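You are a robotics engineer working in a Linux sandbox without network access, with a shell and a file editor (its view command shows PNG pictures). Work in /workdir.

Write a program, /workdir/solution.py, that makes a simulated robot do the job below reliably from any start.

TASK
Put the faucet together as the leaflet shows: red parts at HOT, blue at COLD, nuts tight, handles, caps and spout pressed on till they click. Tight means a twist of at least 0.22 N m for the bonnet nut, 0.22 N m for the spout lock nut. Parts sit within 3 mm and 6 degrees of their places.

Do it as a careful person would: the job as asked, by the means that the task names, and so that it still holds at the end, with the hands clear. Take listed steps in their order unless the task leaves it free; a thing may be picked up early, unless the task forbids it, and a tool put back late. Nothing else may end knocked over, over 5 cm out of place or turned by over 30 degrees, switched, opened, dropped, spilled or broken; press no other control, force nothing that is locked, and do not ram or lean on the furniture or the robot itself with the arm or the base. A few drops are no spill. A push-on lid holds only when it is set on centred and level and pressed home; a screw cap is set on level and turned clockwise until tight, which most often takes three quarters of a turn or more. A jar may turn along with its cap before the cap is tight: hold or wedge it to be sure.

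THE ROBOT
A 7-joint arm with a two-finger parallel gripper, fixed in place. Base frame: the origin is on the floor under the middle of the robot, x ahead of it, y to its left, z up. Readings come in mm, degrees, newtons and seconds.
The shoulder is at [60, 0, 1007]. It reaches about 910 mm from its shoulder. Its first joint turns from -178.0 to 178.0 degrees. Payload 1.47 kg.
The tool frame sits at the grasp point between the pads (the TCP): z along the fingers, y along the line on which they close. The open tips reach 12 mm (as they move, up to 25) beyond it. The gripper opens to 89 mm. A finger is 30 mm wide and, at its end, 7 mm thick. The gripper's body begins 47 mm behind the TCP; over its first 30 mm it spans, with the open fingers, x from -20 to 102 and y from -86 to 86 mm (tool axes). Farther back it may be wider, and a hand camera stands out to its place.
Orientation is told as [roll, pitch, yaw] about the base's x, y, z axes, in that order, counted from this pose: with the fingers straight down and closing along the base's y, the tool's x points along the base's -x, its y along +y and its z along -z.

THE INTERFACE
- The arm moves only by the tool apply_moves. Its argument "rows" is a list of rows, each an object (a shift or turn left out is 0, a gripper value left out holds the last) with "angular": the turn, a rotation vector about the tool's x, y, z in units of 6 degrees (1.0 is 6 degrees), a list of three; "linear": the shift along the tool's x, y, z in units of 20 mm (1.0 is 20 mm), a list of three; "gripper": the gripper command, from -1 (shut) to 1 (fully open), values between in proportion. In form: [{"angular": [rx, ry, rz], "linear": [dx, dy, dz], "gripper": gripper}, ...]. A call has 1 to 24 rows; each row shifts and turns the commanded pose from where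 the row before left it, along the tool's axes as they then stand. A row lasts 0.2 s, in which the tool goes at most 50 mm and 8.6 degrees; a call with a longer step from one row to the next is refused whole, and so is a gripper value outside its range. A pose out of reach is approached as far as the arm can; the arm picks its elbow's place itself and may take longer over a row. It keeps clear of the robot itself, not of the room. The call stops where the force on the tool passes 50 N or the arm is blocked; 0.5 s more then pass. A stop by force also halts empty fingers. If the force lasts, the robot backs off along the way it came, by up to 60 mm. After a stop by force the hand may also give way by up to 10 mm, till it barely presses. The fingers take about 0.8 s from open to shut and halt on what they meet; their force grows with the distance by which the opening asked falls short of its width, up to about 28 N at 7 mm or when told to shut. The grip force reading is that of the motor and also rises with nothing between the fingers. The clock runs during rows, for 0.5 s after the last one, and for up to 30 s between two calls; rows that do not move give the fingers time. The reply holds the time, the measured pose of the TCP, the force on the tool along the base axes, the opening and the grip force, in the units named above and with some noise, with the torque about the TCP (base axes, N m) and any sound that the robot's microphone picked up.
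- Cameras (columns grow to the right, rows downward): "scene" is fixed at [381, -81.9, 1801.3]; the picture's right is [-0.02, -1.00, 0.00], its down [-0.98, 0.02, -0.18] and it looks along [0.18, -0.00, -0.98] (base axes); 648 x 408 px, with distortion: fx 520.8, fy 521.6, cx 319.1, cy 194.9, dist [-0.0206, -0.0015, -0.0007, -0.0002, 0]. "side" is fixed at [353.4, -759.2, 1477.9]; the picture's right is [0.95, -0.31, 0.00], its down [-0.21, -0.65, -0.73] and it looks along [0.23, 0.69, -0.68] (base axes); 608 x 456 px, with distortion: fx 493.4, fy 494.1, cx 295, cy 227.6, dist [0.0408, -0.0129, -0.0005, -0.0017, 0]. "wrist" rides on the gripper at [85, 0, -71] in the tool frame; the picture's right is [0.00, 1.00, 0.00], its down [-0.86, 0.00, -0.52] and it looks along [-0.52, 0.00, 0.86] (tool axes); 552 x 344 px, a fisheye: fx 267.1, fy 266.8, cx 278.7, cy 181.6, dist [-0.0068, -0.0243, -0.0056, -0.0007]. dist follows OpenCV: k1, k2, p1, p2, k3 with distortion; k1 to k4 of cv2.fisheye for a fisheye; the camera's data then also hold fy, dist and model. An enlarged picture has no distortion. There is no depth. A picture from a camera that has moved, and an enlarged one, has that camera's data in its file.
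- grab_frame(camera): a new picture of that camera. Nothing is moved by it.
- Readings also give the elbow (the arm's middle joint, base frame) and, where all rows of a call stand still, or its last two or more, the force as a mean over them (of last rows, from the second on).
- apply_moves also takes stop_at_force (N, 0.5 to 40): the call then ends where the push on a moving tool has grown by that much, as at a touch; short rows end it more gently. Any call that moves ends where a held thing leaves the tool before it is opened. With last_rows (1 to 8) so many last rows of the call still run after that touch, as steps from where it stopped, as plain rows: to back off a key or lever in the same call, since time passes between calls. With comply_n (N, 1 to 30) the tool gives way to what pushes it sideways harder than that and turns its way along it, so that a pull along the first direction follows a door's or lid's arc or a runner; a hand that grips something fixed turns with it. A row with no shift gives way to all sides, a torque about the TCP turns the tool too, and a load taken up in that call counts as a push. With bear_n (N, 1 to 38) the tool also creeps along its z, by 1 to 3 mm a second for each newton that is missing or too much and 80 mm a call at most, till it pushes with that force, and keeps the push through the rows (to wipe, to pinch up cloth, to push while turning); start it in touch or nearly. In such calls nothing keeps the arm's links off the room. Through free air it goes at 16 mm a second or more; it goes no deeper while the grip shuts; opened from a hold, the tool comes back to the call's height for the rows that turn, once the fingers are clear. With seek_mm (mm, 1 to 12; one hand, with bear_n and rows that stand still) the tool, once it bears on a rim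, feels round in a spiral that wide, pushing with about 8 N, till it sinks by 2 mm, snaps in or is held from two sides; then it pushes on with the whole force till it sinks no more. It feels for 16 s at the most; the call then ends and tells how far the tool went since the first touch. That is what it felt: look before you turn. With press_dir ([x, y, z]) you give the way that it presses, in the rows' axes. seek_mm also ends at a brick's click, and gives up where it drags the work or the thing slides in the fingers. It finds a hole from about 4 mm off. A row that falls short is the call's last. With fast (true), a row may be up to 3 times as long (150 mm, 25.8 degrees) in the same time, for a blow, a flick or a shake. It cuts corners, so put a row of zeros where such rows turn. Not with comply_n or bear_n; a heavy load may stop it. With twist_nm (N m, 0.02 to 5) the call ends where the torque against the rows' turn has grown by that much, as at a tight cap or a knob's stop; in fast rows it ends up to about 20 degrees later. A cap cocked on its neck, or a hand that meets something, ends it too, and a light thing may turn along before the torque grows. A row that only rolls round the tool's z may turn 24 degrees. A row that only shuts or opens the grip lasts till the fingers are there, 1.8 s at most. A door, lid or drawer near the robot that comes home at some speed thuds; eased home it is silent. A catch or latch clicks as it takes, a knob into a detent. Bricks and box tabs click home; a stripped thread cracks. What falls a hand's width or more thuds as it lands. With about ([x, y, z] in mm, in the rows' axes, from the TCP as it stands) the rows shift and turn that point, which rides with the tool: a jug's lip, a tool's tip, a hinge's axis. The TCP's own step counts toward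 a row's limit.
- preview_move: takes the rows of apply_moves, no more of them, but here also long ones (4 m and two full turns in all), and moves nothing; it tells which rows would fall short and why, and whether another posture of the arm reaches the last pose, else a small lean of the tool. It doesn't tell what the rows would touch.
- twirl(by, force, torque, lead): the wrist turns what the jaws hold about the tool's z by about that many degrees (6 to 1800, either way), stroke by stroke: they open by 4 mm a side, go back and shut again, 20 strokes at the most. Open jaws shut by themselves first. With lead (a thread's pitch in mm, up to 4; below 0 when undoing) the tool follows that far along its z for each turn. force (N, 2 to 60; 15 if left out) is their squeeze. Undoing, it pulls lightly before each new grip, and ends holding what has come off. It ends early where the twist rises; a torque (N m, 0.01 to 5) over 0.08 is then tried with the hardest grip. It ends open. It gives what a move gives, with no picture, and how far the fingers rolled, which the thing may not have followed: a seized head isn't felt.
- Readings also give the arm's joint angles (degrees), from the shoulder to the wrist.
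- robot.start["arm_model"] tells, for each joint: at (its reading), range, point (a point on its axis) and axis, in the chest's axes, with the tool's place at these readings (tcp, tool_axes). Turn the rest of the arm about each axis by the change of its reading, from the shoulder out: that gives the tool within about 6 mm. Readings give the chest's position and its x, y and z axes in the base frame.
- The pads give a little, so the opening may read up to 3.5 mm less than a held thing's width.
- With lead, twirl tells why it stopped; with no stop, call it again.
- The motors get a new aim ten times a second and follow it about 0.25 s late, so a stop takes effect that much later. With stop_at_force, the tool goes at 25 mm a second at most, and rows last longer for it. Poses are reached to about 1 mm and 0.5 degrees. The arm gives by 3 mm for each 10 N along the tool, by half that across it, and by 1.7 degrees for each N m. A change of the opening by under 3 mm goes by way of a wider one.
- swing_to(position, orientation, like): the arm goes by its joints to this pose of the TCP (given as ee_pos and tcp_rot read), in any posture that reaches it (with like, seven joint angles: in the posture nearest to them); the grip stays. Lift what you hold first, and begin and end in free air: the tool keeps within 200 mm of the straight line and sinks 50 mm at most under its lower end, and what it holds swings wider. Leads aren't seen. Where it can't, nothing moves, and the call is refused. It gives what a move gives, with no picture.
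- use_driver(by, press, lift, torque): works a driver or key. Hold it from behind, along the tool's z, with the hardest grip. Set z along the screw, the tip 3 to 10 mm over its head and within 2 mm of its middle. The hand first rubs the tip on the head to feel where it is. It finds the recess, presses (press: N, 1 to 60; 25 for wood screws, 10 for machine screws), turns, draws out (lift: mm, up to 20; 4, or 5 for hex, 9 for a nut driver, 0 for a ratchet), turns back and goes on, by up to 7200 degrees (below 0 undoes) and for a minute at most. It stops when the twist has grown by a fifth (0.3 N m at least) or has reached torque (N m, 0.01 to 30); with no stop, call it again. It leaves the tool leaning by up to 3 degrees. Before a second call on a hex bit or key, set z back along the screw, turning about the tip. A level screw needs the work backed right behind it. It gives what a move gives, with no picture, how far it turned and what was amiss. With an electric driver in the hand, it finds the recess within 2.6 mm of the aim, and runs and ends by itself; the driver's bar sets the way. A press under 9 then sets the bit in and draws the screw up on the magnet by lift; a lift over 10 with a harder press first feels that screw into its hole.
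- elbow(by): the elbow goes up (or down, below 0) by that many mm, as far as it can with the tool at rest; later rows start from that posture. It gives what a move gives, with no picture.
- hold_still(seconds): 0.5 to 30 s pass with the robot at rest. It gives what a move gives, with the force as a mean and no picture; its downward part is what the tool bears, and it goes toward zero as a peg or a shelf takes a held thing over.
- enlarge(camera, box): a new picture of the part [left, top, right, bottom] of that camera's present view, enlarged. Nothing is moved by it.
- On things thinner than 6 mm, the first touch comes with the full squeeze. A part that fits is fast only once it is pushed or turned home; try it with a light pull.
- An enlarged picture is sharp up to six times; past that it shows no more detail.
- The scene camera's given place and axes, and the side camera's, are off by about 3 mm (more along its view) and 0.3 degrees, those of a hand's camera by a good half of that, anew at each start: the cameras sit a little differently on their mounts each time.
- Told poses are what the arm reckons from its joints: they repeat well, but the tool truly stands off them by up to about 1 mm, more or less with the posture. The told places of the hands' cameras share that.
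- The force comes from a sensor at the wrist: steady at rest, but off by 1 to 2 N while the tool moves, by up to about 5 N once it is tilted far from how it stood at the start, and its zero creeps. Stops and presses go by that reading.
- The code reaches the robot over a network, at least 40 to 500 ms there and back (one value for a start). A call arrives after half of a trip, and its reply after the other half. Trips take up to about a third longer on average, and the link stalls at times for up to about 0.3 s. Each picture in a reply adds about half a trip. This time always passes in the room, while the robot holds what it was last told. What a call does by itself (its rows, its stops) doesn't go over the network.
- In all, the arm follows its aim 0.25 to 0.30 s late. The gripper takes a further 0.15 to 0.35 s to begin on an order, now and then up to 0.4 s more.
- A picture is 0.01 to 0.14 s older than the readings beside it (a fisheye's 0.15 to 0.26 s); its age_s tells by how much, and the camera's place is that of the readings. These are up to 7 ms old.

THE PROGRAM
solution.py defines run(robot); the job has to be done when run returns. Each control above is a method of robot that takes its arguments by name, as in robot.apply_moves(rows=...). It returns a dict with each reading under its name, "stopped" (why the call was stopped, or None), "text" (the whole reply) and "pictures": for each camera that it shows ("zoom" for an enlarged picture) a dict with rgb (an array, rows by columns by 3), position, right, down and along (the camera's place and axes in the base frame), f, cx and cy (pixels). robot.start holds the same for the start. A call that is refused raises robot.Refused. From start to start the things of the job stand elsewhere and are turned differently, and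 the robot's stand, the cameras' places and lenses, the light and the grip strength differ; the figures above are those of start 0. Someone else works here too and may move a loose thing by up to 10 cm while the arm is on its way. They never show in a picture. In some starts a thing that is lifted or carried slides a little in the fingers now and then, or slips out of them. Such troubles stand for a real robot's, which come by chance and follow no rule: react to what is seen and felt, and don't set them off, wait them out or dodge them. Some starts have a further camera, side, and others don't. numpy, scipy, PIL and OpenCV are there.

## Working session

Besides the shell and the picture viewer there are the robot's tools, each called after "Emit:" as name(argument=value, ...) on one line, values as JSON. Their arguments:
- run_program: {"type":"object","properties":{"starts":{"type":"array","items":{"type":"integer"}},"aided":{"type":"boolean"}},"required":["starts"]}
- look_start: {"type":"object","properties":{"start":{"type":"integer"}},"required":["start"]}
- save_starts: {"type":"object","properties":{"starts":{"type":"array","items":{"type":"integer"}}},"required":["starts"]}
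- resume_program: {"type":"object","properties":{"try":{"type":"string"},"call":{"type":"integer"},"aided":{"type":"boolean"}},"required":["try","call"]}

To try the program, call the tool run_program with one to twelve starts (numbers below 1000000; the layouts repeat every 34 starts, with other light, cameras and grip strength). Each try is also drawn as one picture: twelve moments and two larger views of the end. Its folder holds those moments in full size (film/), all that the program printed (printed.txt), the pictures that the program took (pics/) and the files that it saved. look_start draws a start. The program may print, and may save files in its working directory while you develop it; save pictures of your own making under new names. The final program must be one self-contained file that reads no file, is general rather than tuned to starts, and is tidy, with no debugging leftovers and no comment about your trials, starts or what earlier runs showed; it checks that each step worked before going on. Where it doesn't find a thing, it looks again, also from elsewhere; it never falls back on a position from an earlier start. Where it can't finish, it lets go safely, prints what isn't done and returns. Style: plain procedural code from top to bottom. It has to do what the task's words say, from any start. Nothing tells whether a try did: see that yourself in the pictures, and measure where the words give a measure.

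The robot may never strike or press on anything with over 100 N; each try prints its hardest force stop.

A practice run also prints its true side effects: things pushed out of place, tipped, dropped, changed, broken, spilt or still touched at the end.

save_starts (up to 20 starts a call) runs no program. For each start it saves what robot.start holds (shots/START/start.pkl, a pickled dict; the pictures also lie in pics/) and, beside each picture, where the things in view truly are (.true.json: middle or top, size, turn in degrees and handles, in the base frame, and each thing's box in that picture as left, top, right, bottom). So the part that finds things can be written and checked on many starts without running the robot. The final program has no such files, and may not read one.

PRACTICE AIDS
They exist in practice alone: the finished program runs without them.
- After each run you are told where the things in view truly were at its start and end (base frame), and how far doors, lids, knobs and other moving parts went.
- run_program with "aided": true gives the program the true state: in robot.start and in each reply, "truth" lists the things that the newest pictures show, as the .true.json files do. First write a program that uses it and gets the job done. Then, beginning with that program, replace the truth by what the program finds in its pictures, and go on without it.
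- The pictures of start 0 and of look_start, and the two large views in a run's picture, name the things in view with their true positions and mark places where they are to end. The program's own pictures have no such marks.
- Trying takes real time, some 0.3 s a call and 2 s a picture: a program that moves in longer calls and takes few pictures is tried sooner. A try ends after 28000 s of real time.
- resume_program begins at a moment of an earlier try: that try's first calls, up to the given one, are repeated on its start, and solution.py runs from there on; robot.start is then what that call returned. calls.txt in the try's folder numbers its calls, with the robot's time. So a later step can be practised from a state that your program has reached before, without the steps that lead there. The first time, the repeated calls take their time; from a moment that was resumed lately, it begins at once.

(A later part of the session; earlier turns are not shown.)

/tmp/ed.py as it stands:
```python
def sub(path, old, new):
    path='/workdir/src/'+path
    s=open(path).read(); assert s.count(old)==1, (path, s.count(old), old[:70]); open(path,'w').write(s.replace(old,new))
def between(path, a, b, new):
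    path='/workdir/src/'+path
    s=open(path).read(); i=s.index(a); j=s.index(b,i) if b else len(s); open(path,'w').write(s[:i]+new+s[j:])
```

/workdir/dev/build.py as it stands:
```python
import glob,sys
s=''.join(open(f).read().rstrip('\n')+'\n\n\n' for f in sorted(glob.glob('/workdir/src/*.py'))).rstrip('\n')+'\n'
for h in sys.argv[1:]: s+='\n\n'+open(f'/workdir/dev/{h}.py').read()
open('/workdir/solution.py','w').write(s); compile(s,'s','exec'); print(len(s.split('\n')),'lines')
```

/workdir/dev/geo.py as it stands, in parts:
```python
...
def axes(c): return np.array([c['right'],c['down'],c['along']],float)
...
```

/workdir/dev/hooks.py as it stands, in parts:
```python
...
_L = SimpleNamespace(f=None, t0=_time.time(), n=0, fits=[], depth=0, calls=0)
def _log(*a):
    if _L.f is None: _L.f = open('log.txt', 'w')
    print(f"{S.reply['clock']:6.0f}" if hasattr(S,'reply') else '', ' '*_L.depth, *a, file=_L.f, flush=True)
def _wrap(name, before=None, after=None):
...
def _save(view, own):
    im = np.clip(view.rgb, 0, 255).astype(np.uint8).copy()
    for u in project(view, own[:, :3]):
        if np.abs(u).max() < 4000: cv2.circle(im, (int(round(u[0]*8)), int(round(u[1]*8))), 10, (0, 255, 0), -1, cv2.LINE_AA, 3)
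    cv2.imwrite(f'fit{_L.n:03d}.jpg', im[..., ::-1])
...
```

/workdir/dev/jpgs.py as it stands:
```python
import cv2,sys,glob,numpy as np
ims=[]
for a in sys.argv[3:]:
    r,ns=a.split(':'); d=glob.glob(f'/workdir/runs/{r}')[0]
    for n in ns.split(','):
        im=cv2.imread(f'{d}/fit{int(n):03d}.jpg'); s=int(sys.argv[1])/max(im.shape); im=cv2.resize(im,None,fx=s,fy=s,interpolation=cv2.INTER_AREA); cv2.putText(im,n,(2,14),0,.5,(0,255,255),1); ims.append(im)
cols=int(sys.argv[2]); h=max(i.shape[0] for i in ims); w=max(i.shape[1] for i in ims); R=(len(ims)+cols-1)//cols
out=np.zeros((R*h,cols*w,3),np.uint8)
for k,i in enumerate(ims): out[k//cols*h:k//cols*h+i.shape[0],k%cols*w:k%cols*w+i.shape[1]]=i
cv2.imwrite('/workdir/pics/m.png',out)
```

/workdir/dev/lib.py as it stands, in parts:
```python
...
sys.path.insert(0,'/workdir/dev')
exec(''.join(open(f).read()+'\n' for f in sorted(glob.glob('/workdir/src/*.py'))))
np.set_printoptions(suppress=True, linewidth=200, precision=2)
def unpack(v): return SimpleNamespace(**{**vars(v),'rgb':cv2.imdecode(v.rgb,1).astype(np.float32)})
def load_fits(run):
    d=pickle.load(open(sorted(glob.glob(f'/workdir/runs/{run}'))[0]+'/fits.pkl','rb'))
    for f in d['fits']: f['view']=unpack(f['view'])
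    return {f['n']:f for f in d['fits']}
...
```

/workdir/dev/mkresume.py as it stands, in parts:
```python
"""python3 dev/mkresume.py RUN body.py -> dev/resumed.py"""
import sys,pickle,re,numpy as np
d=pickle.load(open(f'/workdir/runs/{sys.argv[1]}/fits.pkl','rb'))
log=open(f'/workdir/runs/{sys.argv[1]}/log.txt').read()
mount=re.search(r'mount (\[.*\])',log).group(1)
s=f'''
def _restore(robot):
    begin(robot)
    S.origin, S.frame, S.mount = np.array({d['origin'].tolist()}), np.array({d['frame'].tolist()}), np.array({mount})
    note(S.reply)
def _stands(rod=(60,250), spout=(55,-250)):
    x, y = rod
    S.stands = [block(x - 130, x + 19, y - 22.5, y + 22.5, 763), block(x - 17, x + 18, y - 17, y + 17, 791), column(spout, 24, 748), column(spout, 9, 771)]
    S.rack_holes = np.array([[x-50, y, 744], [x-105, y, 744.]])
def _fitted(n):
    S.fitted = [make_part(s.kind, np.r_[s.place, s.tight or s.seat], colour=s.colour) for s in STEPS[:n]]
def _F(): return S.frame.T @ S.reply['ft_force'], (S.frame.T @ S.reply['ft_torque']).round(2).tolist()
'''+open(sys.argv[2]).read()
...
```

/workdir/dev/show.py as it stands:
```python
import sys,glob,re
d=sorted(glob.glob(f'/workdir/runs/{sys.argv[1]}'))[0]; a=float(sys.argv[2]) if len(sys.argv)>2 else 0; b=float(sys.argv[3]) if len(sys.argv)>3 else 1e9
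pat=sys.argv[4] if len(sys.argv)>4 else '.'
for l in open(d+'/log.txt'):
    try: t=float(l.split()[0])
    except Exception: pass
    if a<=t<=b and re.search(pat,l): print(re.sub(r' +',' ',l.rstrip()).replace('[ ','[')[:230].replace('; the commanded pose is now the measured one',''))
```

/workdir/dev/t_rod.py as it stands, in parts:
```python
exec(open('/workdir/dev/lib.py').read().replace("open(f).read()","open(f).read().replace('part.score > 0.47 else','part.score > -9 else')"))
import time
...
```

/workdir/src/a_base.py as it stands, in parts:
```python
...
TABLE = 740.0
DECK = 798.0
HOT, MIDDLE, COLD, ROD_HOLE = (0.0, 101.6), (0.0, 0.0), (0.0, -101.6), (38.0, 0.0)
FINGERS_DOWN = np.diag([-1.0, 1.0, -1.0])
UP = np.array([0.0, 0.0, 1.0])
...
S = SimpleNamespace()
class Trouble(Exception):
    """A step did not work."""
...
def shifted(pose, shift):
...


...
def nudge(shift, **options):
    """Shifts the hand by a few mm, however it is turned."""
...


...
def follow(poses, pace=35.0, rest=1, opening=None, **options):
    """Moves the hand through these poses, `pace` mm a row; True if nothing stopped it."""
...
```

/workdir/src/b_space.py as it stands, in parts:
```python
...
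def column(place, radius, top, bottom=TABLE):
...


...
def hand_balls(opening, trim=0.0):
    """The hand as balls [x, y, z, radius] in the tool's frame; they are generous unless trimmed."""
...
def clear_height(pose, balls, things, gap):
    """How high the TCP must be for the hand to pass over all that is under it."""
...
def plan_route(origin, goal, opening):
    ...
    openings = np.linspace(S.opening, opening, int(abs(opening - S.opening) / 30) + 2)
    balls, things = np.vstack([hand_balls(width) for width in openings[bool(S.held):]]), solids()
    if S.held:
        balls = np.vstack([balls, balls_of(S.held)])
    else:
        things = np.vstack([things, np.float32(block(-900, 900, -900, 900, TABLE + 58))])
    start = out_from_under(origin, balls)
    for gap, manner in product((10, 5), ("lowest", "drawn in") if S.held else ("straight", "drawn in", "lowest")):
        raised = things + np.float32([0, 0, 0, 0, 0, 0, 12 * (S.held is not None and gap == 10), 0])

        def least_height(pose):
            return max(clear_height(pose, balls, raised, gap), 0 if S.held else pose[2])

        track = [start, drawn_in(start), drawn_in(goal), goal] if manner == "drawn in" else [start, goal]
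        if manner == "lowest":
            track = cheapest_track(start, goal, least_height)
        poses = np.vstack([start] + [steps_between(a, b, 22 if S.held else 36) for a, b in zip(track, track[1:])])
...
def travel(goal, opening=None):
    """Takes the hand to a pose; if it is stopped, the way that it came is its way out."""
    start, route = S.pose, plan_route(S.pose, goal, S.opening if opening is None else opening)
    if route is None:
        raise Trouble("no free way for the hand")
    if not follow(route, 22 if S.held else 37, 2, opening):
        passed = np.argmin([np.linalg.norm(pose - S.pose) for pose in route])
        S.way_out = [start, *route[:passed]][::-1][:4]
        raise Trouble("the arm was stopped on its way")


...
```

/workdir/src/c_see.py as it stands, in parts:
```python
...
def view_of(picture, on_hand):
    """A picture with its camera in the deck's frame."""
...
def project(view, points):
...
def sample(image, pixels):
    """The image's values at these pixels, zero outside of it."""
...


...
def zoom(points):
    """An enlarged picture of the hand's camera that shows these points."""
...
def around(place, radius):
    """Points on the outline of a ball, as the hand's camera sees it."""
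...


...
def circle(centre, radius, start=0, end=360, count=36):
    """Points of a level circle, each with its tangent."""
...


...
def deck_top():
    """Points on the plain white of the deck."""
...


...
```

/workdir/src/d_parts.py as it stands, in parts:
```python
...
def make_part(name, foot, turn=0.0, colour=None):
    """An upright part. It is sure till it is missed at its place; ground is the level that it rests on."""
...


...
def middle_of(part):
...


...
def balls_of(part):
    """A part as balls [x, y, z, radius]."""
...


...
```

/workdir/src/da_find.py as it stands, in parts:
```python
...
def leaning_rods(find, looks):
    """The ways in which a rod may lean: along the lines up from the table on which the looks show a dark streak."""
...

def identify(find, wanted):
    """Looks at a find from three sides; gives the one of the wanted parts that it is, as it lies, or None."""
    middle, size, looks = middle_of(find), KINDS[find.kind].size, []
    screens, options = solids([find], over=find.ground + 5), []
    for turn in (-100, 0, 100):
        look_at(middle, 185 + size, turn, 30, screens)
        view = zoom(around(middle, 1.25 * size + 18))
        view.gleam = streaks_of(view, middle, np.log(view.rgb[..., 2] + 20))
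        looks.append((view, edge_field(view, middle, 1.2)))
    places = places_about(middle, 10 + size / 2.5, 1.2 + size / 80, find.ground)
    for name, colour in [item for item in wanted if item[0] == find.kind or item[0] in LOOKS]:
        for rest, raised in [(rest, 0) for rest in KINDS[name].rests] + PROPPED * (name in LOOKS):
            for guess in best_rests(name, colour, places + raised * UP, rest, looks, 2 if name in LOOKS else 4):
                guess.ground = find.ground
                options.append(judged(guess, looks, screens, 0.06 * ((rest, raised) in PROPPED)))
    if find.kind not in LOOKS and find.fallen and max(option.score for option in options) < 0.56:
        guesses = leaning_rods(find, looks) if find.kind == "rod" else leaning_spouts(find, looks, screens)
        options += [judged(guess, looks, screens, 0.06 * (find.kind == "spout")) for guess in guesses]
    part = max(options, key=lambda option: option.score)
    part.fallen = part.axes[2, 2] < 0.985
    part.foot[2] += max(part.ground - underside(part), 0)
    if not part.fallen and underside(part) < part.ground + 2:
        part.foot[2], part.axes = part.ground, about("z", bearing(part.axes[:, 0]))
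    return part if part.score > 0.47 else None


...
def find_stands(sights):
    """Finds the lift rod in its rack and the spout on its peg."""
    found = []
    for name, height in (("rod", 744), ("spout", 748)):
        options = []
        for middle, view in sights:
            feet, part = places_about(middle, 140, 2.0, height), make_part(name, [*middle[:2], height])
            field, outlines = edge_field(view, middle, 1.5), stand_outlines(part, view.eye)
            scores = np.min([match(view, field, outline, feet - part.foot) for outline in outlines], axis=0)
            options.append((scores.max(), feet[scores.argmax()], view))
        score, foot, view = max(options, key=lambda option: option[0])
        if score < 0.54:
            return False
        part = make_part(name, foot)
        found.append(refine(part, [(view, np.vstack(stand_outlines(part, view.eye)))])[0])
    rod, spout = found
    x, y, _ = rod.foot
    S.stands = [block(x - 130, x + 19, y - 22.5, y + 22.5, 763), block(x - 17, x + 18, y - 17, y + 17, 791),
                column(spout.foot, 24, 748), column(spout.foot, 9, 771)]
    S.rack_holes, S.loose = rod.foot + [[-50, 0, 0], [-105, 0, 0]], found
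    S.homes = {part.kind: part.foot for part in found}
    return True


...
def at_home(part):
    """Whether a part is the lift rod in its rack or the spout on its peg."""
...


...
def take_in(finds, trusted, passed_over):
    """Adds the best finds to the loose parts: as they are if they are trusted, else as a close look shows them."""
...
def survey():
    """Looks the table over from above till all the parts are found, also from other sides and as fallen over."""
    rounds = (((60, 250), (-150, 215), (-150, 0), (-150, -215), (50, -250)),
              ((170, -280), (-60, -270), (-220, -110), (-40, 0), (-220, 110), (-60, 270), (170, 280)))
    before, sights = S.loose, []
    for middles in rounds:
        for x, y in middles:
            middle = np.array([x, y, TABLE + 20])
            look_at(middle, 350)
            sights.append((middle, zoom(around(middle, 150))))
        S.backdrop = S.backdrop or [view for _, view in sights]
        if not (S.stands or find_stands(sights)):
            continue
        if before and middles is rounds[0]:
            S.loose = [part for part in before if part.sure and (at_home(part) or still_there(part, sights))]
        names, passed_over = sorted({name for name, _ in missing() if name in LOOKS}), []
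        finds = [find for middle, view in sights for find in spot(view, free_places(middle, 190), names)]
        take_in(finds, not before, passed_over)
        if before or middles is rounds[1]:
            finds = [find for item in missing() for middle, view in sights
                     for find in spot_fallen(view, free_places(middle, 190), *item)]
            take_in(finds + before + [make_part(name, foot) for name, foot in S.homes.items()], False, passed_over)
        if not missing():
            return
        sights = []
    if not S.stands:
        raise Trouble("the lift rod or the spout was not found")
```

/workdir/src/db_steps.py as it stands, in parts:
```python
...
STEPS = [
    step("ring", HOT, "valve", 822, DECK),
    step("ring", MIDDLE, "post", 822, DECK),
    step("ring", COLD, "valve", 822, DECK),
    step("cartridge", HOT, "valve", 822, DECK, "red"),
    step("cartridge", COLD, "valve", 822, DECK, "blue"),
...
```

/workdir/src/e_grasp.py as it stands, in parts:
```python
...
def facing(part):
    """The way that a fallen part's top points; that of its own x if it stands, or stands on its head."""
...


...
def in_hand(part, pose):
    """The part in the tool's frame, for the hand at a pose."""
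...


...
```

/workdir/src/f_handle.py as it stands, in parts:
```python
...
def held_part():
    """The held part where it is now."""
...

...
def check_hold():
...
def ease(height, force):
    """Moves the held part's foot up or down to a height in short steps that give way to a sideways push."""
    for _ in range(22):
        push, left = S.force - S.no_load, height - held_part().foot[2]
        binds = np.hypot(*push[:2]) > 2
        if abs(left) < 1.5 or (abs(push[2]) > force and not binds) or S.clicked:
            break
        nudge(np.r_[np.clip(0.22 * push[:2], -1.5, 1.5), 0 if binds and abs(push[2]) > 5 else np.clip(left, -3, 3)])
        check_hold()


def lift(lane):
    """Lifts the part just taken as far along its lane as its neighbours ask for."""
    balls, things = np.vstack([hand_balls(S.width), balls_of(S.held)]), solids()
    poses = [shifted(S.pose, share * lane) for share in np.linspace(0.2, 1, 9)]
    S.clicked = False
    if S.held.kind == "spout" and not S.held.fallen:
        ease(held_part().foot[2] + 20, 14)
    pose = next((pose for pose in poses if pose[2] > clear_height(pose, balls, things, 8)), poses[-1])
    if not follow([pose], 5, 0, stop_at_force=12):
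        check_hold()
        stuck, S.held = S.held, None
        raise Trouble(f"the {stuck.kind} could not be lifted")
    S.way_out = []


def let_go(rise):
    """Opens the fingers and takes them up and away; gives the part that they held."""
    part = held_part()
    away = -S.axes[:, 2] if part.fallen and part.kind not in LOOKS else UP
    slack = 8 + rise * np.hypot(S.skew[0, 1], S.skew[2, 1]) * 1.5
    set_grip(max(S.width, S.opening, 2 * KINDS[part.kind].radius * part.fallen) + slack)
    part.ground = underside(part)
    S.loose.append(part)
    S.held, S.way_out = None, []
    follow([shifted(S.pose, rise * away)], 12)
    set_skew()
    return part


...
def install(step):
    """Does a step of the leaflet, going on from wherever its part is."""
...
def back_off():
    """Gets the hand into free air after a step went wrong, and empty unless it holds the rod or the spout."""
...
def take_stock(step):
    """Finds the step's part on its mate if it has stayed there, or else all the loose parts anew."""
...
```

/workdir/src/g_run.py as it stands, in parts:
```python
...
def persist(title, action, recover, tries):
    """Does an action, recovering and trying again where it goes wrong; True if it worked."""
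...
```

```bash
cd /workdir; cat > /tmp/t147c.py <<'E'
src=open('/workdir/dev/lib.py').read()
import sys
for gap in (6,10,14):
    exec(src.replace("open(f).read()",f"open(f).read().replace('things, 3)','things, {gap})')"))
    S.loose,S.fitted,S.stands=[],[],[]
    def desc(p): return p and f"{middle_of(p).round()} t{np.degrees(np.arccos(np.clip(p.axes[2,2],-1,1))):.0f} f{facing(p):.0f}"
    F=load_fits('070_start147'); S0=solids
    for n in [n for n in F if F[n]["who"]=="identify" and middle_of(F[n]["part"])[0]<-20 and middle_of(F[n]["part"])[1]>0][:6]:
        f=F[n]; vs=[unpack(v) for v in f['views']]
        solids=lambda *a,**k:np.vstack([f['screens'],S0([])[:3]])
        print(gap,n,middle_of(f['part']).round(),[desc(g) for g in list(leaning_rods(f['part'],[(v,None) for v in vs]))[::2]])
E
python3 /tmp/t147c.py | sed 's/  */ /g' | cut -c1-200
```

```text
6 87 [-33. 69. 804.] ['[-55. 40. 767.] t67 f-90', '[-55. 59. 761.] t73 f-90', '[-55. 49. 764.] t70 f-90', '[-55. 52. 764.] t70 f-90']
6 90 [-32. 99. 804.] ['[-54. 55. 801.] t4 f-90', '[-54. 55. 801.] t3 f-90', '[-54. 55. 801.] t4 f-90', '[-54. 55. 801.] t4 f-90']
6 101 [-33. 69. 804.] ['[-55. 59. 760.] t74 f-90', '[-55. 54. 761.] t73 f-90', '[-55. 47. 762.] t72 f-90', '[-55. 71. 755.] t79 f-90']
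6 104 [-32. 97. 804.] ['[-54. 57. 801.] t3 f-90', '[-54. 57. 801.] t3 f-90', '[-54. 58. 801.] t4 f-90', '[-54. 57. 801.] t2 f-90']
6 111 [-95. 46. 746.] ['[-66. 48. 780.] t52 f27', '[-69. 47. 779.] t53 f30', '[-67. 49. 780.] t51 f29', '[-65. 48. 781.] t51 f27']
6 115 [-33. 69. 804.] ['[-55. 43. 766.] t68 f-90', '[-55. 45. 763.] t71 f-90', '[-55. 49. 765.] t68 f-90', '[-55. 67. 758.] t76 f-90']
10 87 [-33. 69. 804.] ['[-68. 48. 780.] t52 f30', '[-70. 46. 779.] t53 f30', '[-69. 49. 781.] t51 f31', '[-71. 49. 780.] t53 f32']
10 90 [-32. 99. 804.] ['[-55. 56. 801.] t5 f-27', '[-69. 49. 780.] t52 f33', '[-67. 50. 782.] t50 f33', '[-67. 50. 783.] t48 f32']
10 101 [-33. 69. 804.] ['[-69. 48. 780.] t52 f27', '[-74. 45. 776.] t56 f27', '[-73. 45. 776.] t56 f27', '[-70. 46. 779.] t53 f30']
10 104 [-32. 97. 804.] ['[-73. 48. 780.] t52 f29', '[-70. 48. 779.] t53 f27', '[-70. 48. 780.] t52 f27', '[-70. 49. 781.] t51 f28']
10 111 [-95. 46. 746.] ['[-67. 47. 779.] t53 f27', '[-69. 47. 781.] t51 f30', '[-65. 48. 781.] t51 f27', '[-70. 47. 778.] t55 f30']
10 115 [-33. 69. 804.] ['[-72. 47. 779.] t53 f31', '[-73. 47. 779.] t53 f28', '[-72. 49. 777.] t56 f30', '[-71. 46. 779.] t53 f27']
14 87 [-33. 69. 804.] ['[-67. 49. 780.] t52 f30', '[-69. 46. 778.] t55 f29', '[-70. 46. 777.] t56 f28', '[-72. 45. 776.] t57 f27']
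14 90 [-32. 99. 804.] ['[-66. 49. 781.] t51 f25', '[-69. 49. 780.] t52 f28', '[-69. 47. 779.] t53 f24', '[-72. 46. 778.] t54 f28']
14 101 [-33. 69. 804.] ['[-72. 46. 777.] t55 f28', '[-70. 47. 778.] t55 f30', '[-72. 46. 779.] t53 f27', '[-69. 48. 780.] t52 f25']
14 104 [-32. 97. 804.] ['[-70. 49. 781.] t51 f28', '[-71. 48. 780.] t52 f28', '[-71. 47. 779.] t53 f27', '[-73. 47. 779.] t53 f27']
14 111 [-95. 46. 746.] ['[-69. 47. 778.] t54 f29', '[-68. 47. 779.] t53 f27', '[-70. 47. 779.] t53 f30', '[-68. 48. 780.] t52 f29']
14 115 [-33. 69. 804.] ['[-71. 47. 778.] t54 f29', '[-74. 47. 779.] t53 f29', '[-66. 49. 781.] t51 f29', '[-72. 47. 777.] t56 f28']
```

```bash
cd /workdir; sed -i 's/things, 3)$/things, 13)/' src/da_find.py; grep -n "things, 13" src/da_find.py; ls runs/070_start151/film | tail -4; ls runs/070_start151/pics | tail -3; python3 dev/jpgs.py 400 3 070_start151:80,99,98; python3 - <<'E'
import cv2,glob,numpy as np
fs=sorted(glob.glob('/workdir/runs/070_start151/film/*'))[-2:]
ims=[cv2.resize(cv2.imread(f),(600,450)) for f in fs]
m=cv2.imread('/workdir/pics/m.png'); m=cv2.resize(m,(1200,m.shape[0]*1200//m.shape[1]))
cv2.imwrite('/workdir/pics/m.png',np.vstack([m,np.hstack(ims)]))
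E
```

```text
179:    bare = in_sight(view.eye, view.eye + rays * (TABLE - view.eye[2]) / rays[:, 2:], things, 13)
08_1055s.png
09_1285s.png
10_1589s.png
11_1779s.png
678_zoom.png
680_zoom.json
680_zoom.png
```

View /workdir/pics/m.png

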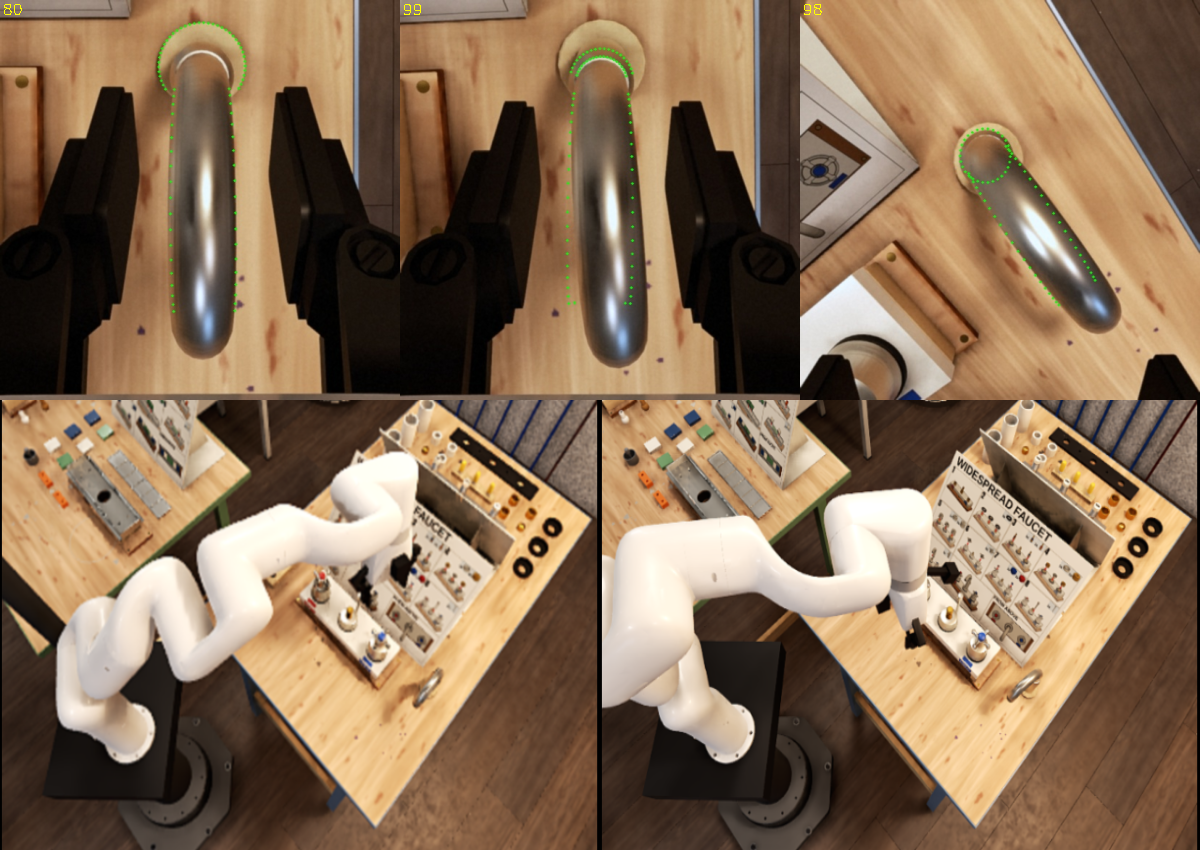

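```bash
cd /workdir; sed -n 388,404p runs/070_start151/calls.txt | tr '\n' ';'; cat > /tmp/body151.py <<'E'
def run(robot):
    _restore(robot); _stands([62,250],[55.9,-249.1]); _fitted(16); S.off_centre=[-0.6]
    print('start',S.pose,S.opening,_F())
    for k in range(14):
        nudge(3*UP); print(S.tcp,S.force,S.opening)
    follow([shifted(S.pose,[0,0,30])],5); 
    for k in range(2):
        v=zoom(np.vstack([around(np.array([56,-249,z]),45) for z in (748,800)]))
        _L.n+=1; _save(v,np.vstack([circle([55.9,-249.1,z],r) for z,r in ((748,24),(771,8.5),(790,8.5))]))
        follow([shifted(S.pose,[-30,25,0])],8)
E
python3 dev/mkresume.py 070_start151 /tmp/body151.py; python3 dev/build.py hooks resumed
```

```text
388 1018.2 s apply_moves;389 1019.9 s apply_moves;390 1020.1 s enlarge;391 1023.0 s apply_moves;392 1023.2 s enlarge;393 1026.1 s apply_moves;394 1027.2 s apply_moves;395 1028.5 s apply_moves;396 1030.1 s apply_moves;397 1031.4 s apply_moves;398 1032.7 s apply_moves;399 1034.1 s apply_moves;400 1035.4 s apply_moves;401 1036.7 s apply_moves;402 1038.2 s apply_moves;403 1039.8 s apply_moves;404 1041.5 s hold_still;2140 lines
```

Emit:
resume_program(try="070_start151", call=402)

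```text
start 151: the program ran to its end; ended at 1065 s after 21 calls; force stops 0; side effects: faucet spout is still touched; picture: runs/071_start151/film.png
truly, at the start (base frame, mm): base ring middle [354.0, 179.0, 744.0], turned -38.0 degrees; base ring middle [446.0, 112.0, 744.0], turned -62.0 degrees; base ring middle [723.0, -65.0, 744.0], turned -97.0 degrees; red cartridge middle [511.0, 559.0, 771.0], turned -24.0 degrees; tall trim bell middle [325.0, 340.0, 757.0], turned -87.0 degrees; blue cartridge middle [562.0, 229.0, 771.0], turned 11.0 degrees; tall trim bell middle [615.0, -18.0, 757.0], turned -177.0 degrees; low spout collar middle [481.0, 363.0, 751.0], turned 12.0 degrees; lift rod middle [491.0, 463.0, 805.0], turned -45.0 degrees; bonnet nut middle [434.0, 216.0, 751.0], turned -39.0 degrees; cross handle middle [407.0, 302.0, 753.0], turned -34.0 degrees; red index cap middle [487.0, 275.0, 747.0], turned 59.0 degrees; bonnet nut middle [548.0, 38.0, 751.0], turned -157.0 degrees; cross handle middle [693.0, 29.0, 753.0], turned -55.0 degrees; blue index cap middle [616.0, 120.0, 747.0], turned -100.0 degrees; spout lock nut middle [493.0, 179.0, 746.0], turned -167.0 degrees
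truly, at the end (base frame, mm): base ring middle [626.0, 244.0, 802.0], turned -53.0 degrees; base ring middle [554.0, 316.0, 802.0], turned -45.0 degrees; base ring middle [698.0, 171.0, 802.0], turned -76.0 degrees; red cartridge middle [554.0, 316.0, 829.0], turned -43.0 degrees; tall trim bell middle [555.0, 316.0, 823.0], turned -106.0 degrees; blue cartridge middle [698.0, 173.0, 829.0], turned 2.0 degrees; tall trim bell middle [698.0, 172.0, 823.0], turned -160.0 degrees; low spout collar middle [626.0, 243.0, 817.0], turned -6.0 degrees; lift rod middle [653.0, 271.0, 813.0], turned -67.0 degrees; bonnet nut middle [554.0, 316.0, 823.0], turned -66.0 degrees; cross handle middle [554.0, 316.0, 859.0], turned -45.0 degrees; red index cap middle [554.0, 316.0, 874.0], turned 59.0 degrees; bonnet nut middle [698.0, 172.0, 823.0], turned -166.0 degrees; cross handle middle [698.0, 172.0, 859.0], turned -45.0 degrees; blue index cap middle [698.0, 172.0, 874.0], turned -97.0 degrees; spout lock nut middle [626.0, 244.0, 812.0], turned -178.0 degrees
start [  35.3 -249.7  889.5    0.    30.4] 20.8 (array([ 1.1, -0.5,  2.5]), [-0.02, -0.06, -0.01])
[  35.2 -249.5  889.5] [ 3.  -1.9 -0.2] 20.8
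[  35.4 -249.5  889.5] [ 2.8 -2.  -2.7] 20.8
[  35.4 -249.5  889.5] [ 3.3 -2.5 -5.8] 20.8
[  35.2 -249.4  889.6] [ 5.3 -3.  -8.8] 20.8
[  34.9 -249.1  889.8] [  6.7  -3.9 -11.7] 20.8
[  34.9 -248.6  890. ] [  8.2  -5.2 -14.6] 20.8
[  34.9 -248.6  890.3] [  7.7  -5.2 -16.7] 20.8
[  34.4 -248.6  891.7] [  7.7  -4.9 -18. ] 20.8
[  33.8 -248.5  893.6] [  7.3  -4.9 -18.7] 20.8
[  33.4 -248.   896.7] [  5.2  -3.7 -18.4] 20.8
[  33.1 -247.7  899. ] [  4.7  -2.9 -17.6] 20.8
[  34.1 -250.1  924. ] [-0.1  0.1 -2.6] 20.8
[  34.4 -250.   926.6] [ 0.2 -0.1 -2.9] 20.8
[  34.7 -249.9  929.5] [-0.1 -0.2 -2.4] 20.8
```

```bash
cd /workdir; python3 dev/jpgs.py 500 2 071_start151:1,2
```

```text
(no output)
```

View /workdir/pics/m.png

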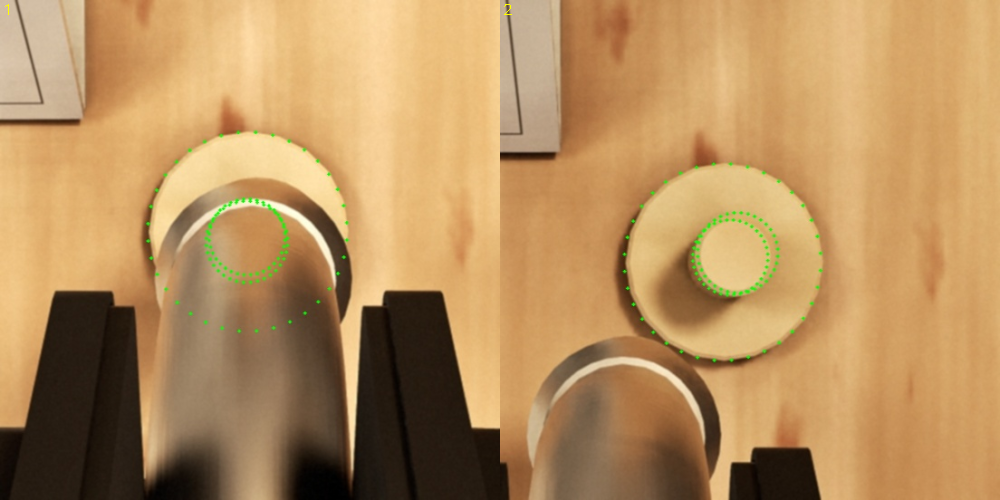

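```bash
cd /workdir; grep -n "771\|lift(grasp\|def begin" src/*.py; grep -n "def begin" -A16 src/c_see.py; cat > /tmp/e5.py <<'E'
exec(open('/tmp/ed.py').read())
sub('a_base.py','DECK = 798.0\n','DECK = 798.0\nPEG_TOP = 779.0\n')
sub('da_find.py','column(spout.foot, 9, 771)','column(spout.foot, 9, PEG_TOP)')
sub('g_run.py','771 if','PEG_TOP if')
sub('f_handle.py','for _ in range(22):','for _ in range(32):')
between('f_handle.py','def lift(lane):','def let_go(rise):','''def lift(lane):
    """Lifts the part just taken as far along its lane as its neighbours ask for; puts it back if it is stuck."""
    balls, things, taken_at = np.vstack([hand_balls(S.width), balls_of(S.held)]), solids(), S.pose
    S.clicked = False
    if S.held.kind == "spout" and not S.held.fallen:
        ease(max(held_part().foot[2] + 12, PEG_TOP + 3), 22)
    poses = [shifted(S.pose, share * lane) for share in np.linspace(0.2, 1, 9)]
    pose = next((pose for pose in poses if pose[2] > clear_height(pose, balls, things, 8)), poses[-1])
    if not follow([pose], 5, 0, stop_at_force=12) or np.linalg.norm(S.force - S.no_load) > 10:
        check_hold()
        follow([taken_at], 3, 0, stop_at_force=20)
        stuck, S.held = held_part(), None
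        stuck.sure = at_home(stuck)
        S.loose.append(stuck)
        raise Trouble(f"the {stuck.kind} could not be lifted")
    S.way_out = []


''')
sub('da_find.py','''            take_in(finds + before + [make_part(name, foot) for name, foot in S.homes.items()], False, passed_over)''',
'''            take_in([make_part(name, foot) for name, foot in S.homes.items()], False, passed_over)
            take_in(finds + before, False, passed_over)''')
sub('b_space.py','''12 * (S.held is not None and gap == 10), 0])''','''(12 * bool(S.held) + S.caution) * (gap == 10), 0])''')
sub('b_space.py','''        S.way_out = [start, *route[:passed]][::-1][:4]
''','''        S.way_out = [start, *route[:passed]][::-1][:4]
        S.caution += 20 * ("force" in str(S.reply["stopped"]))
''')
sub('b_space.py','''if it is stopped, the way that it came is its way out."""''','''if it is stopped, the way that it came is its way out, and it keeps higher next."""''')
sub('g_run.py','''            S.clicked = False
''','''            S.clicked, S.caution = False, 0
''')
E
python3 /tmp/e5.py; grep -n "def travel" -A12 src/b_space.py
```

```text
src/c_see.py:277:def begin(robot):
src/da_find.py:284:                column(spout.foot, 24, 748), column(spout.foot, 9, 771)]
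src/f_handle.py:407:                lift(grasp.lane)
src/f_handle.py:425:                lift(grasp.lane)
src/g_run.py:22:        way_back = step(S.held.kind, (x, y), None, 771 if S.held.kind == "spout" else 791, z)
277:def begin(robot):
278-    S.robot, S.origin, S.frame, S.mount, S.balance = robot, np.zeros(3), np.eye(3), np.zeros(6), np.ones(3)
279-    S.loose, S.fitted, S.stands, S.rack_holes, S.way_out, S.backdrop = [], [], [], np.zeros((0, 3)), [], []
280-    S.held, S.next_lean, S.clicked, S.off_centre, S.homes, S.skew = None, None, False, [0.0], {}, np.eye(3)
281-    note(robot.hold_still(seconds=0.5))
282-    S.lens = grab("wrist")
283-    S.lens.eye, S.lens.axes = (S.lens.eye - S.tcp) @ S.axes, S.lens.axes @ S.axes
284-
285-
174:def travel(goal, opening=None):
175-    """Takes the hand to a pose; if it is stopped, the way that it came is its way out, and it keeps higher next."""
176-    start, route = S.pose, plan_route(S.pose, goal, S.opening if opening is None else opening)
177-    if route is None:
178-        raise Trouble("no free way for the hand")
179-    if not follow(route, 22 if S.held else 37, 2, opening):
180-        passed = np.argmin([np.linalg.norm(pose - S.pose) for pose in route])
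181-        S.way_out = [start, *route[:passed]][::-1][:4]
182-        S.caution += 20 * ("force" in str(S.reply["stopped"]))
183-        raise Trouble("the arm was stopped on its way")
184-
185-
186-def home():
```

```bash
cd /workdir; cat > /tmp/e6.py <<'E'
exec(open('/tmp/ed.py').read())
sub('c_see.py','''    S.held, S.next_lean, S.clicked, S.off_centre, S.homes, S.skew = None, None, False, [0.0], {}, np.eye(3)
''','''    S.held, S.next_lean, S.clicked, S.caution, S.off_centre, S.homes, S.skew = None, None, False, 0, [0.0], {}, np.eye(3)
''')
E
python3 /tmp/e6.py; cat > /tmp/body151.py <<'E'
def run(robot):
    _restore(robot); _stands([62,250],[55.9,-249.1]); _fitted(16); S.off_centre=[-0.6]
    S.homes={'rod':np.array([62,250,744.]),'spout':np.array([56.2,-249.5,748])}
    S.held=in_hand(make_part('spout',[55.9,-249.1,748],0.4),np.array([35.1,-249.7,868.9,0.4,30])); S.held.foot[1]=-0.6; S.width=21; S.no_load=np.array([0.6,-0.4,0.8])
    _wrap('nudge',after=lambda r,m,*a,**k:_log('nudge',a[0],S.tcp,S.force-S.no_load))
    lift(48*UP)
    for step in STEPS[16:]:
        S.clicked=False
        if not persist(step.title, lambda: install(step), lambda: (back_off(), take_stock(step)), 6): break
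    persist("taking the hand clear", leave, back_off, 3)
    print('fitted',len(S.fitted))
E
python3 dev/mkresume.py 070_start151 /tmp/body151.py; sed -i 's/9, 771)/9, PEG_TOP)/' dev/mkresume.py dev/resumed.py; python3 dev/build.py hooks resumed
```

```text
2147 lines
```

Emit:
resume_program(try="070_start151", call=402)

```text
start 151: the program ran to its end; ended at 1077 s after 21 calls; force stops 0; side effects: none; picture: runs/072_start151/film.png
truly, at the start (base frame, mm): base ring middle [354.0, 179.0, 744.0], turned -38.0 degrees; base ring middle [446.0, 112.0, 744.0], turned -62.0 degrees; base ring middle [723.0, -65.0, 744.0], turned -97.0 degrees; red cartridge middle [511.0, 559.0, 771.0], turned -24.0 degrees; tall trim bell middle [325.0, 340.0, 757.0], turned -87.0 degrees; blue cartridge middle [562.0, 229.0, 771.0], turned 11.0 degrees; tall trim bell middle [615.0, -18.0, 757.0], turned -177.0 degrees; low spout collar middle [481.0, 363.0, 751.0], turned 12.0 degrees; lift rod middle [491.0, 463.0, 805.0], turned -45.0 degrees; bonnet nut middle [434.0, 216.0, 751.0], turned -39.0 degrees; cross handle middle [407.0, 302.0, 753.0], turned -34.0 degrees; red index cap middle [487.0, 275.0, 747.0], turned 59.0 degrees; bonnet nut middle [548.0, 38.0, 751.0], turned -157.0 degrees; cross handle middle [693.0, 29.0, 753.0], turned -55.0 degrees; blue index cap middle [616.0, 120.0, 747.0], turned -100.0 degrees; spout lock nut middle [493.0, 179.0, 746.0], turned -167.0 degrees
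truly, at the end (base frame, mm): base ring middle [626.0, 244.0, 802.0], turned -53.0 degrees; base ring middle [554.0, 316.0, 802.0], turned -45.0 degrees; base ring middle [698.0, 171.0, 802.0], turned -76.0 degrees; tall trim bell middle [555.0, 316.0, 823.0], turned -106.0 degrees; tall trim bell middle [698.0, 172.0, 823.0], turned -160.0 degrees; low spout collar middle [626.0, 243.0, 817.0], turned -6.0 degrees; lift rod middle [653.0, 271.0, 813.0], turned -67.0 degrees; cross handle middle [554.0, 316.0, 859.0], turned -45.0 degrees; red index cap middle [554.0, 316.0, 874.0], turned 59.0 degrees; cross handle middle [698.0, 172.0, 859.0], turned -45.0 degrees; blue index cap middle [698.0, 172.0, 874.0], turned -97.0 degrees; faucet spout middle [596.0, 214.0, 896.0], turned -45.0 degrees; faucet leaflet middle [752.0, 370.0, 873.0], turned -45.0 degrees
fitted 17
```

```bash
cd /workdir; python3 dev/show.py 072_start151 0 99999 | grep -v "fitted spout" | cut -c1-150 | head -40
```

```text
 1041 nudge [0.1 -0. 3. ] [35.5 -249.8 889.5] [-0.2 0.1 -2.1]
 1042 nudge [-0. 0. 3.] [35.7 -249.8 895.2] [-1. 0.3 -3. ]
 1044 nudge [-0.2 0.1 3. ] [34.7 -249.8 896.4] [-0.5 0. -3.5]
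 1045 nudge [-0.1 0. 3. ] [34.2 -249.8 898.5] [-1. -0. -3.4]
 1046 nudge [-0.2 -0. 3. ] [34.4 -249.7 901.9] [-0.8 0.2 -3.3]
 1046 ease left 1.0 push [-0.8 0.2 -3.3]
 1048 == STEP spout on the middle post real 15 calls 8
 1063 settle miss [-0. -0. 1.2 0.1 -0.2] pose [-19.8 -0.8 981.3 -0. 28.7]
 1066 ~ ['heard: snap'] F [5.4 -0.3 -3. ] open 20.8 pose [-17.6 -0.6 957.2 0.2 28.8]
 1066 lower 4 gap 7.4 F [5.4 -0.3 -3. ] xy [1.5 0.3] click
 1073 fit 6 seen_on_mate spout at [0.1 0. 827.3] d [0.1 0. -0.7] rot [0. 0. 0.] share 0.82 n 136
```

```bash
cd /workdir; cat > /tmp/body146.py <<'E'
def run(robot):
    _restore(robot); _stands([60,249],[56,-250]); _fitted(12); S.off_centre=[-0.1]
    S.homes={'rod':np.array([60,249,744.]),'spout':np.array([56,-250,748.])}
    S.loose=[make_part('rod',[60,249,744]),make_part('spout',[56,-250,748])]
    S.held=in_hand(make_part('handle',[-40,-223.1,740],73),np.array([-41.4,-220.9,771.6,-61.7,12])); S.held.foot[1]=-0.1; S.width=43.2; S.no_load=S.force+[0,0,0.6]
    S.loose+=[make_part('cap',[-90,-121,740],colour='red'),make_part('cap',[-130,82,740],colour='blue')]
    for step in STEPS[12:13]:
        S.clicked=False
        if not persist(step.title, lambda: install(step), lambda: (back_off(), take_stock(step)), 6): break
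    persist("taking the hand clear", leave, back_off, 3)
    print('fitted',len(S.fitted))
E
python3 dev/mkresume.py 070_start146 /tmp/body146.py; python3 dev/build.py hooks resumed; grep -n " 94[0-9]\.\| 93[0-9]\." runs/070_start147/calls.txt | tr '\n' ';'; grep -a "survey" runs/070_start147/log.txt | head -1 | cut -c1-100
```

```text
2147 lines
334:334 933.2 s apply_moves;335:335 934.2 s apply_moves;336:336 935.6 s apply_moves;337:337 938.8 s apply_moves;338:338 944.5 s apply_moves;339:339 945.5 s apply_moves;340:340 947.1 s hold_still;341:341 948.5 s apply_moves;    31  survey [('rod', [60, 250, 744], 0.6), ('spout', [55, -250, 748], 0.6), ('collar', [-105, -38
```

Emit:
resume_program(try="070_start146", call=355)

```text
start 146: the program ran to its end; ended at 937 s after 13 calls; force stops 0; side effects: none; picture: runs/073_start146/film.png
truly, at the start (base frame, mm): base ring middle [322.0, 264.0, 744.0], turned -45.0 degrees; base ring middle [459.0, 120.0, 744.0], turned -45.0 degrees; base ring middle [711.0, 13.0, 744.0], turned 32.0 degrees; red cartridge middle [264.0, 293.0, 771.0], turned 178.0 degrees; tall trim bell middle [238.0, 350.0, 757.0], turned 35.0 degrees; blue cartridge middle [417.0, 534.0, 771.0], turned -55.0 degrees; tall trim bell middle [611.0, -3.0, 757.0], turned -26.0 degrees; low spout collar middle [532.0, 167.0, 751.0], turned -120.0 degrees; lift rod middle [456.0, 499.0, 805.0], turned -45.0 degrees; bonnet nut middle [370.0, 195.0, 751.0], turned -106.0 degrees; cross handle middle [387.0, 319.0, 753.0], turned 43.0 degrees; red index cap middle [441.0, 246.0, 747.0], turned -9.0 degrees; bonnet nut middle [512.0, 59.0, 751.0], turned 177.0 degrees; cross handle middle [653.0, 76.0, 753.0], turned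 -60.0 degrees; blue index cap middle [612.0, 130.0, 747.0], turned 65.0 degrees; spout lock nut middle [476.0, 206.0, 746.0], turned -43.0 degrees
truly, at the end (base frame, mm): base ring middle [519.0, 352.0, 802.0], turned -52.0 degrees; base ring middle [590.0, 279.0, 802.0], turned -34.0 degrees; base ring middle [663.0, 207.0, 802.0], turned 51.0 degrees; red cartridge middle [519.0, 352.0, 829.0], turned 161.0 degrees; tall trim bell middle [518.0, 351.0, 823.0], turned 13.0 degrees; blue cartridge middle [662.0, 207.0, 829.0], turned -93.0 degrees; tall trim bell middle [662.0, 206.0, 823.0], turned -6.0 degrees; low spout collar middle [590.0, 279.0, 817.0], turned -111.0 degrees; lift rod middle [456.0, 499.0, 805.0], turned -45.0 degrees; bonnet nut middle [519.0, 351.0, 823.0], turned -122.0 degrees; cross handle middle [519.0, 351.0, 859.0], turned 42.0 degrees; red index cap middle [441.0, 246.0, 747.0], turned -9.0 degrees; bonnet nut middle [662.0, 208.0, 823.0], turned 167.0 degrees; cross handle middle [662.0, 208.0, 859.0], turned -44.0 degrees; blue index cap middle [612.0, 130.0, 747.0], turned 65.0 degrees; spout lock nut middle [590.0, 279.0, 812.0], turned -54.0 degrees
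fitted 13
```

```bash
cd /workdir; cat > /tmp/body147.py <<'E'
def run(robot):
    import glob, json
    _restore(robot); _stands([60.4,249.5],[55,-250]); _fitted(15); S.off_centre=[-1.0]
    S.homes={'rod':np.array([60.4,249.5,744.]),'spout':np.array([55,-250,748.])}
    S.loose=[make_part('spout',[55,-250,748])]
    def load(p):
        j=json.load(open(p[:-4]+'.json')); j['rgb']=cv2.imread(p)[...,::-1]; j['position']=np.array(j['position']); return view_of(j,True)
    ps=sorted(glob.glob('/workdir/runs/070_start147/pics/*zoom.png')); m=S.mount; S.mount=np.zeros(6); v=load(ps[0])
    white=np.median(sample(v.rgb,project(v,deck_top())),axis=0); S.balance=white.mean()/white
    S.backdrop=[load(p) for p in ps[3:8]]; S.mount=m
    back_off(); take_stock(STEPS[15])
    for step in STEPS[15:]:
        S.clicked=False
        if not persist(step.title, lambda: install(step), lambda: (back_off(), take_stock(step)), 4): break
    persist("taking the hand clear", leave, back_off, 3)
    print('fitted',len(S.fitted))
    _pickle.dump(dict(fits=_L.fits, origin=S.origin, frame=S.frame), open('fits.pkl', 'wb'))
E
python3 dev/mkresume.py 070_start147 /tmp/body147.py; python3 dev/build.py hooks resumed
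```

```text
2153 lines
```

Emit:
resume_program(try="070_start147", call=339)

```text
start 147: the program ran to its end; ended at 1320 s after 237 calls; force stops 0; side effects: none; picture: runs/074_start147/film.png
truly, at the start (base frame, mm): base ring middle [240.0, 261.0, 744.0], turned -39.0 degrees; base ring middle [358.0, 125.0, 744.0], turned -97.0 degrees; base ring middle [634.0, 23.0, 744.0], turned 133.0 degrees; red cartridge middle [332.0, 301.0, 771.0], turned -173.0 degrees; tall trim bell middle [178.0, 319.0, 757.0], turned -151.0 degrees; blue cartridge middle [249.0, 445.0, 771.0], turned 164.0 degrees; tall trim bell middle [486.0, 5.0, 757.0], turned -40.0 degrees; low spout collar middle [472.0, 178.0, 751.0], turned -52.0 degrees; lift rod middle [385.0, 499.0, 805.0], turned -45.0 degrees; bonnet nut middle [342.0, 221.0, 751.0], turned -61.0 degrees; cross handle middle [282.0, 360.0, 753.0], turned -119.0 degrees; red index cap middle [364.0, 329.0, 747.0], turned -10.0 degrees; bonnet nut middle [441.0, 83.0, 751.0], turned 95.0 degrees; cross handle middle [564.0, 70.0, 753.0], turned -48.0 degrees; blue index cap middle [520.0, 122.0, 747.0], turned -95.0 degrees; spout lock nut middle [406.0, 269.0, 746.0], turned -54.0 degrees
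truly, at the end (base frame, mm): base ring middle [449.0, 351.0, 802.0], turned -54.0 degrees; base ring middle [519.0, 279.0, 802.0], turned -89.0 degrees; base ring middle [592.0, 208.0, 802.0], turned 152.0 degrees; red cartridge middle [447.0, 351.0, 829.0], turned -174.0 degrees; tall trim bell middle [448.0, 352.0, 823.0], turned -178.0 degrees; blue cartridge middle [591.0, 207.0, 829.0], turned 118.0 degrees; tall trim bell middle [593.0, 207.0, 823.0], turned -20.0 degrees; low spout collar middle [519.0, 279.0, 817.0], turned -45.0 degrees; lift rod middle [547.0, 306.0, 813.0], turned -96.0 degrees; bonnet nut middle [448.0, 351.0, 823.0], turned -77.0 degrees; cross handle middle [448.0, 351.0, 859.0], turned -135.0 degrees; red index cap middle [448.0, 351.0, 874.0], turned -16.0 degrees; bonnet nut middle [592.0, 208.0, 823.0], turned 80.0 degrees; cross handle middle [592.0, 208.0, 859.0], turned -47.0 degrees; blue index cap middle [592.0, 208.0, 874.0], turned -87.0 degrees; spout lock nut middle [520.0, 279.0, 812.0], turned -72.0 degrees
spout on the middle post: the arm was stopped on its way
fitted 17
```

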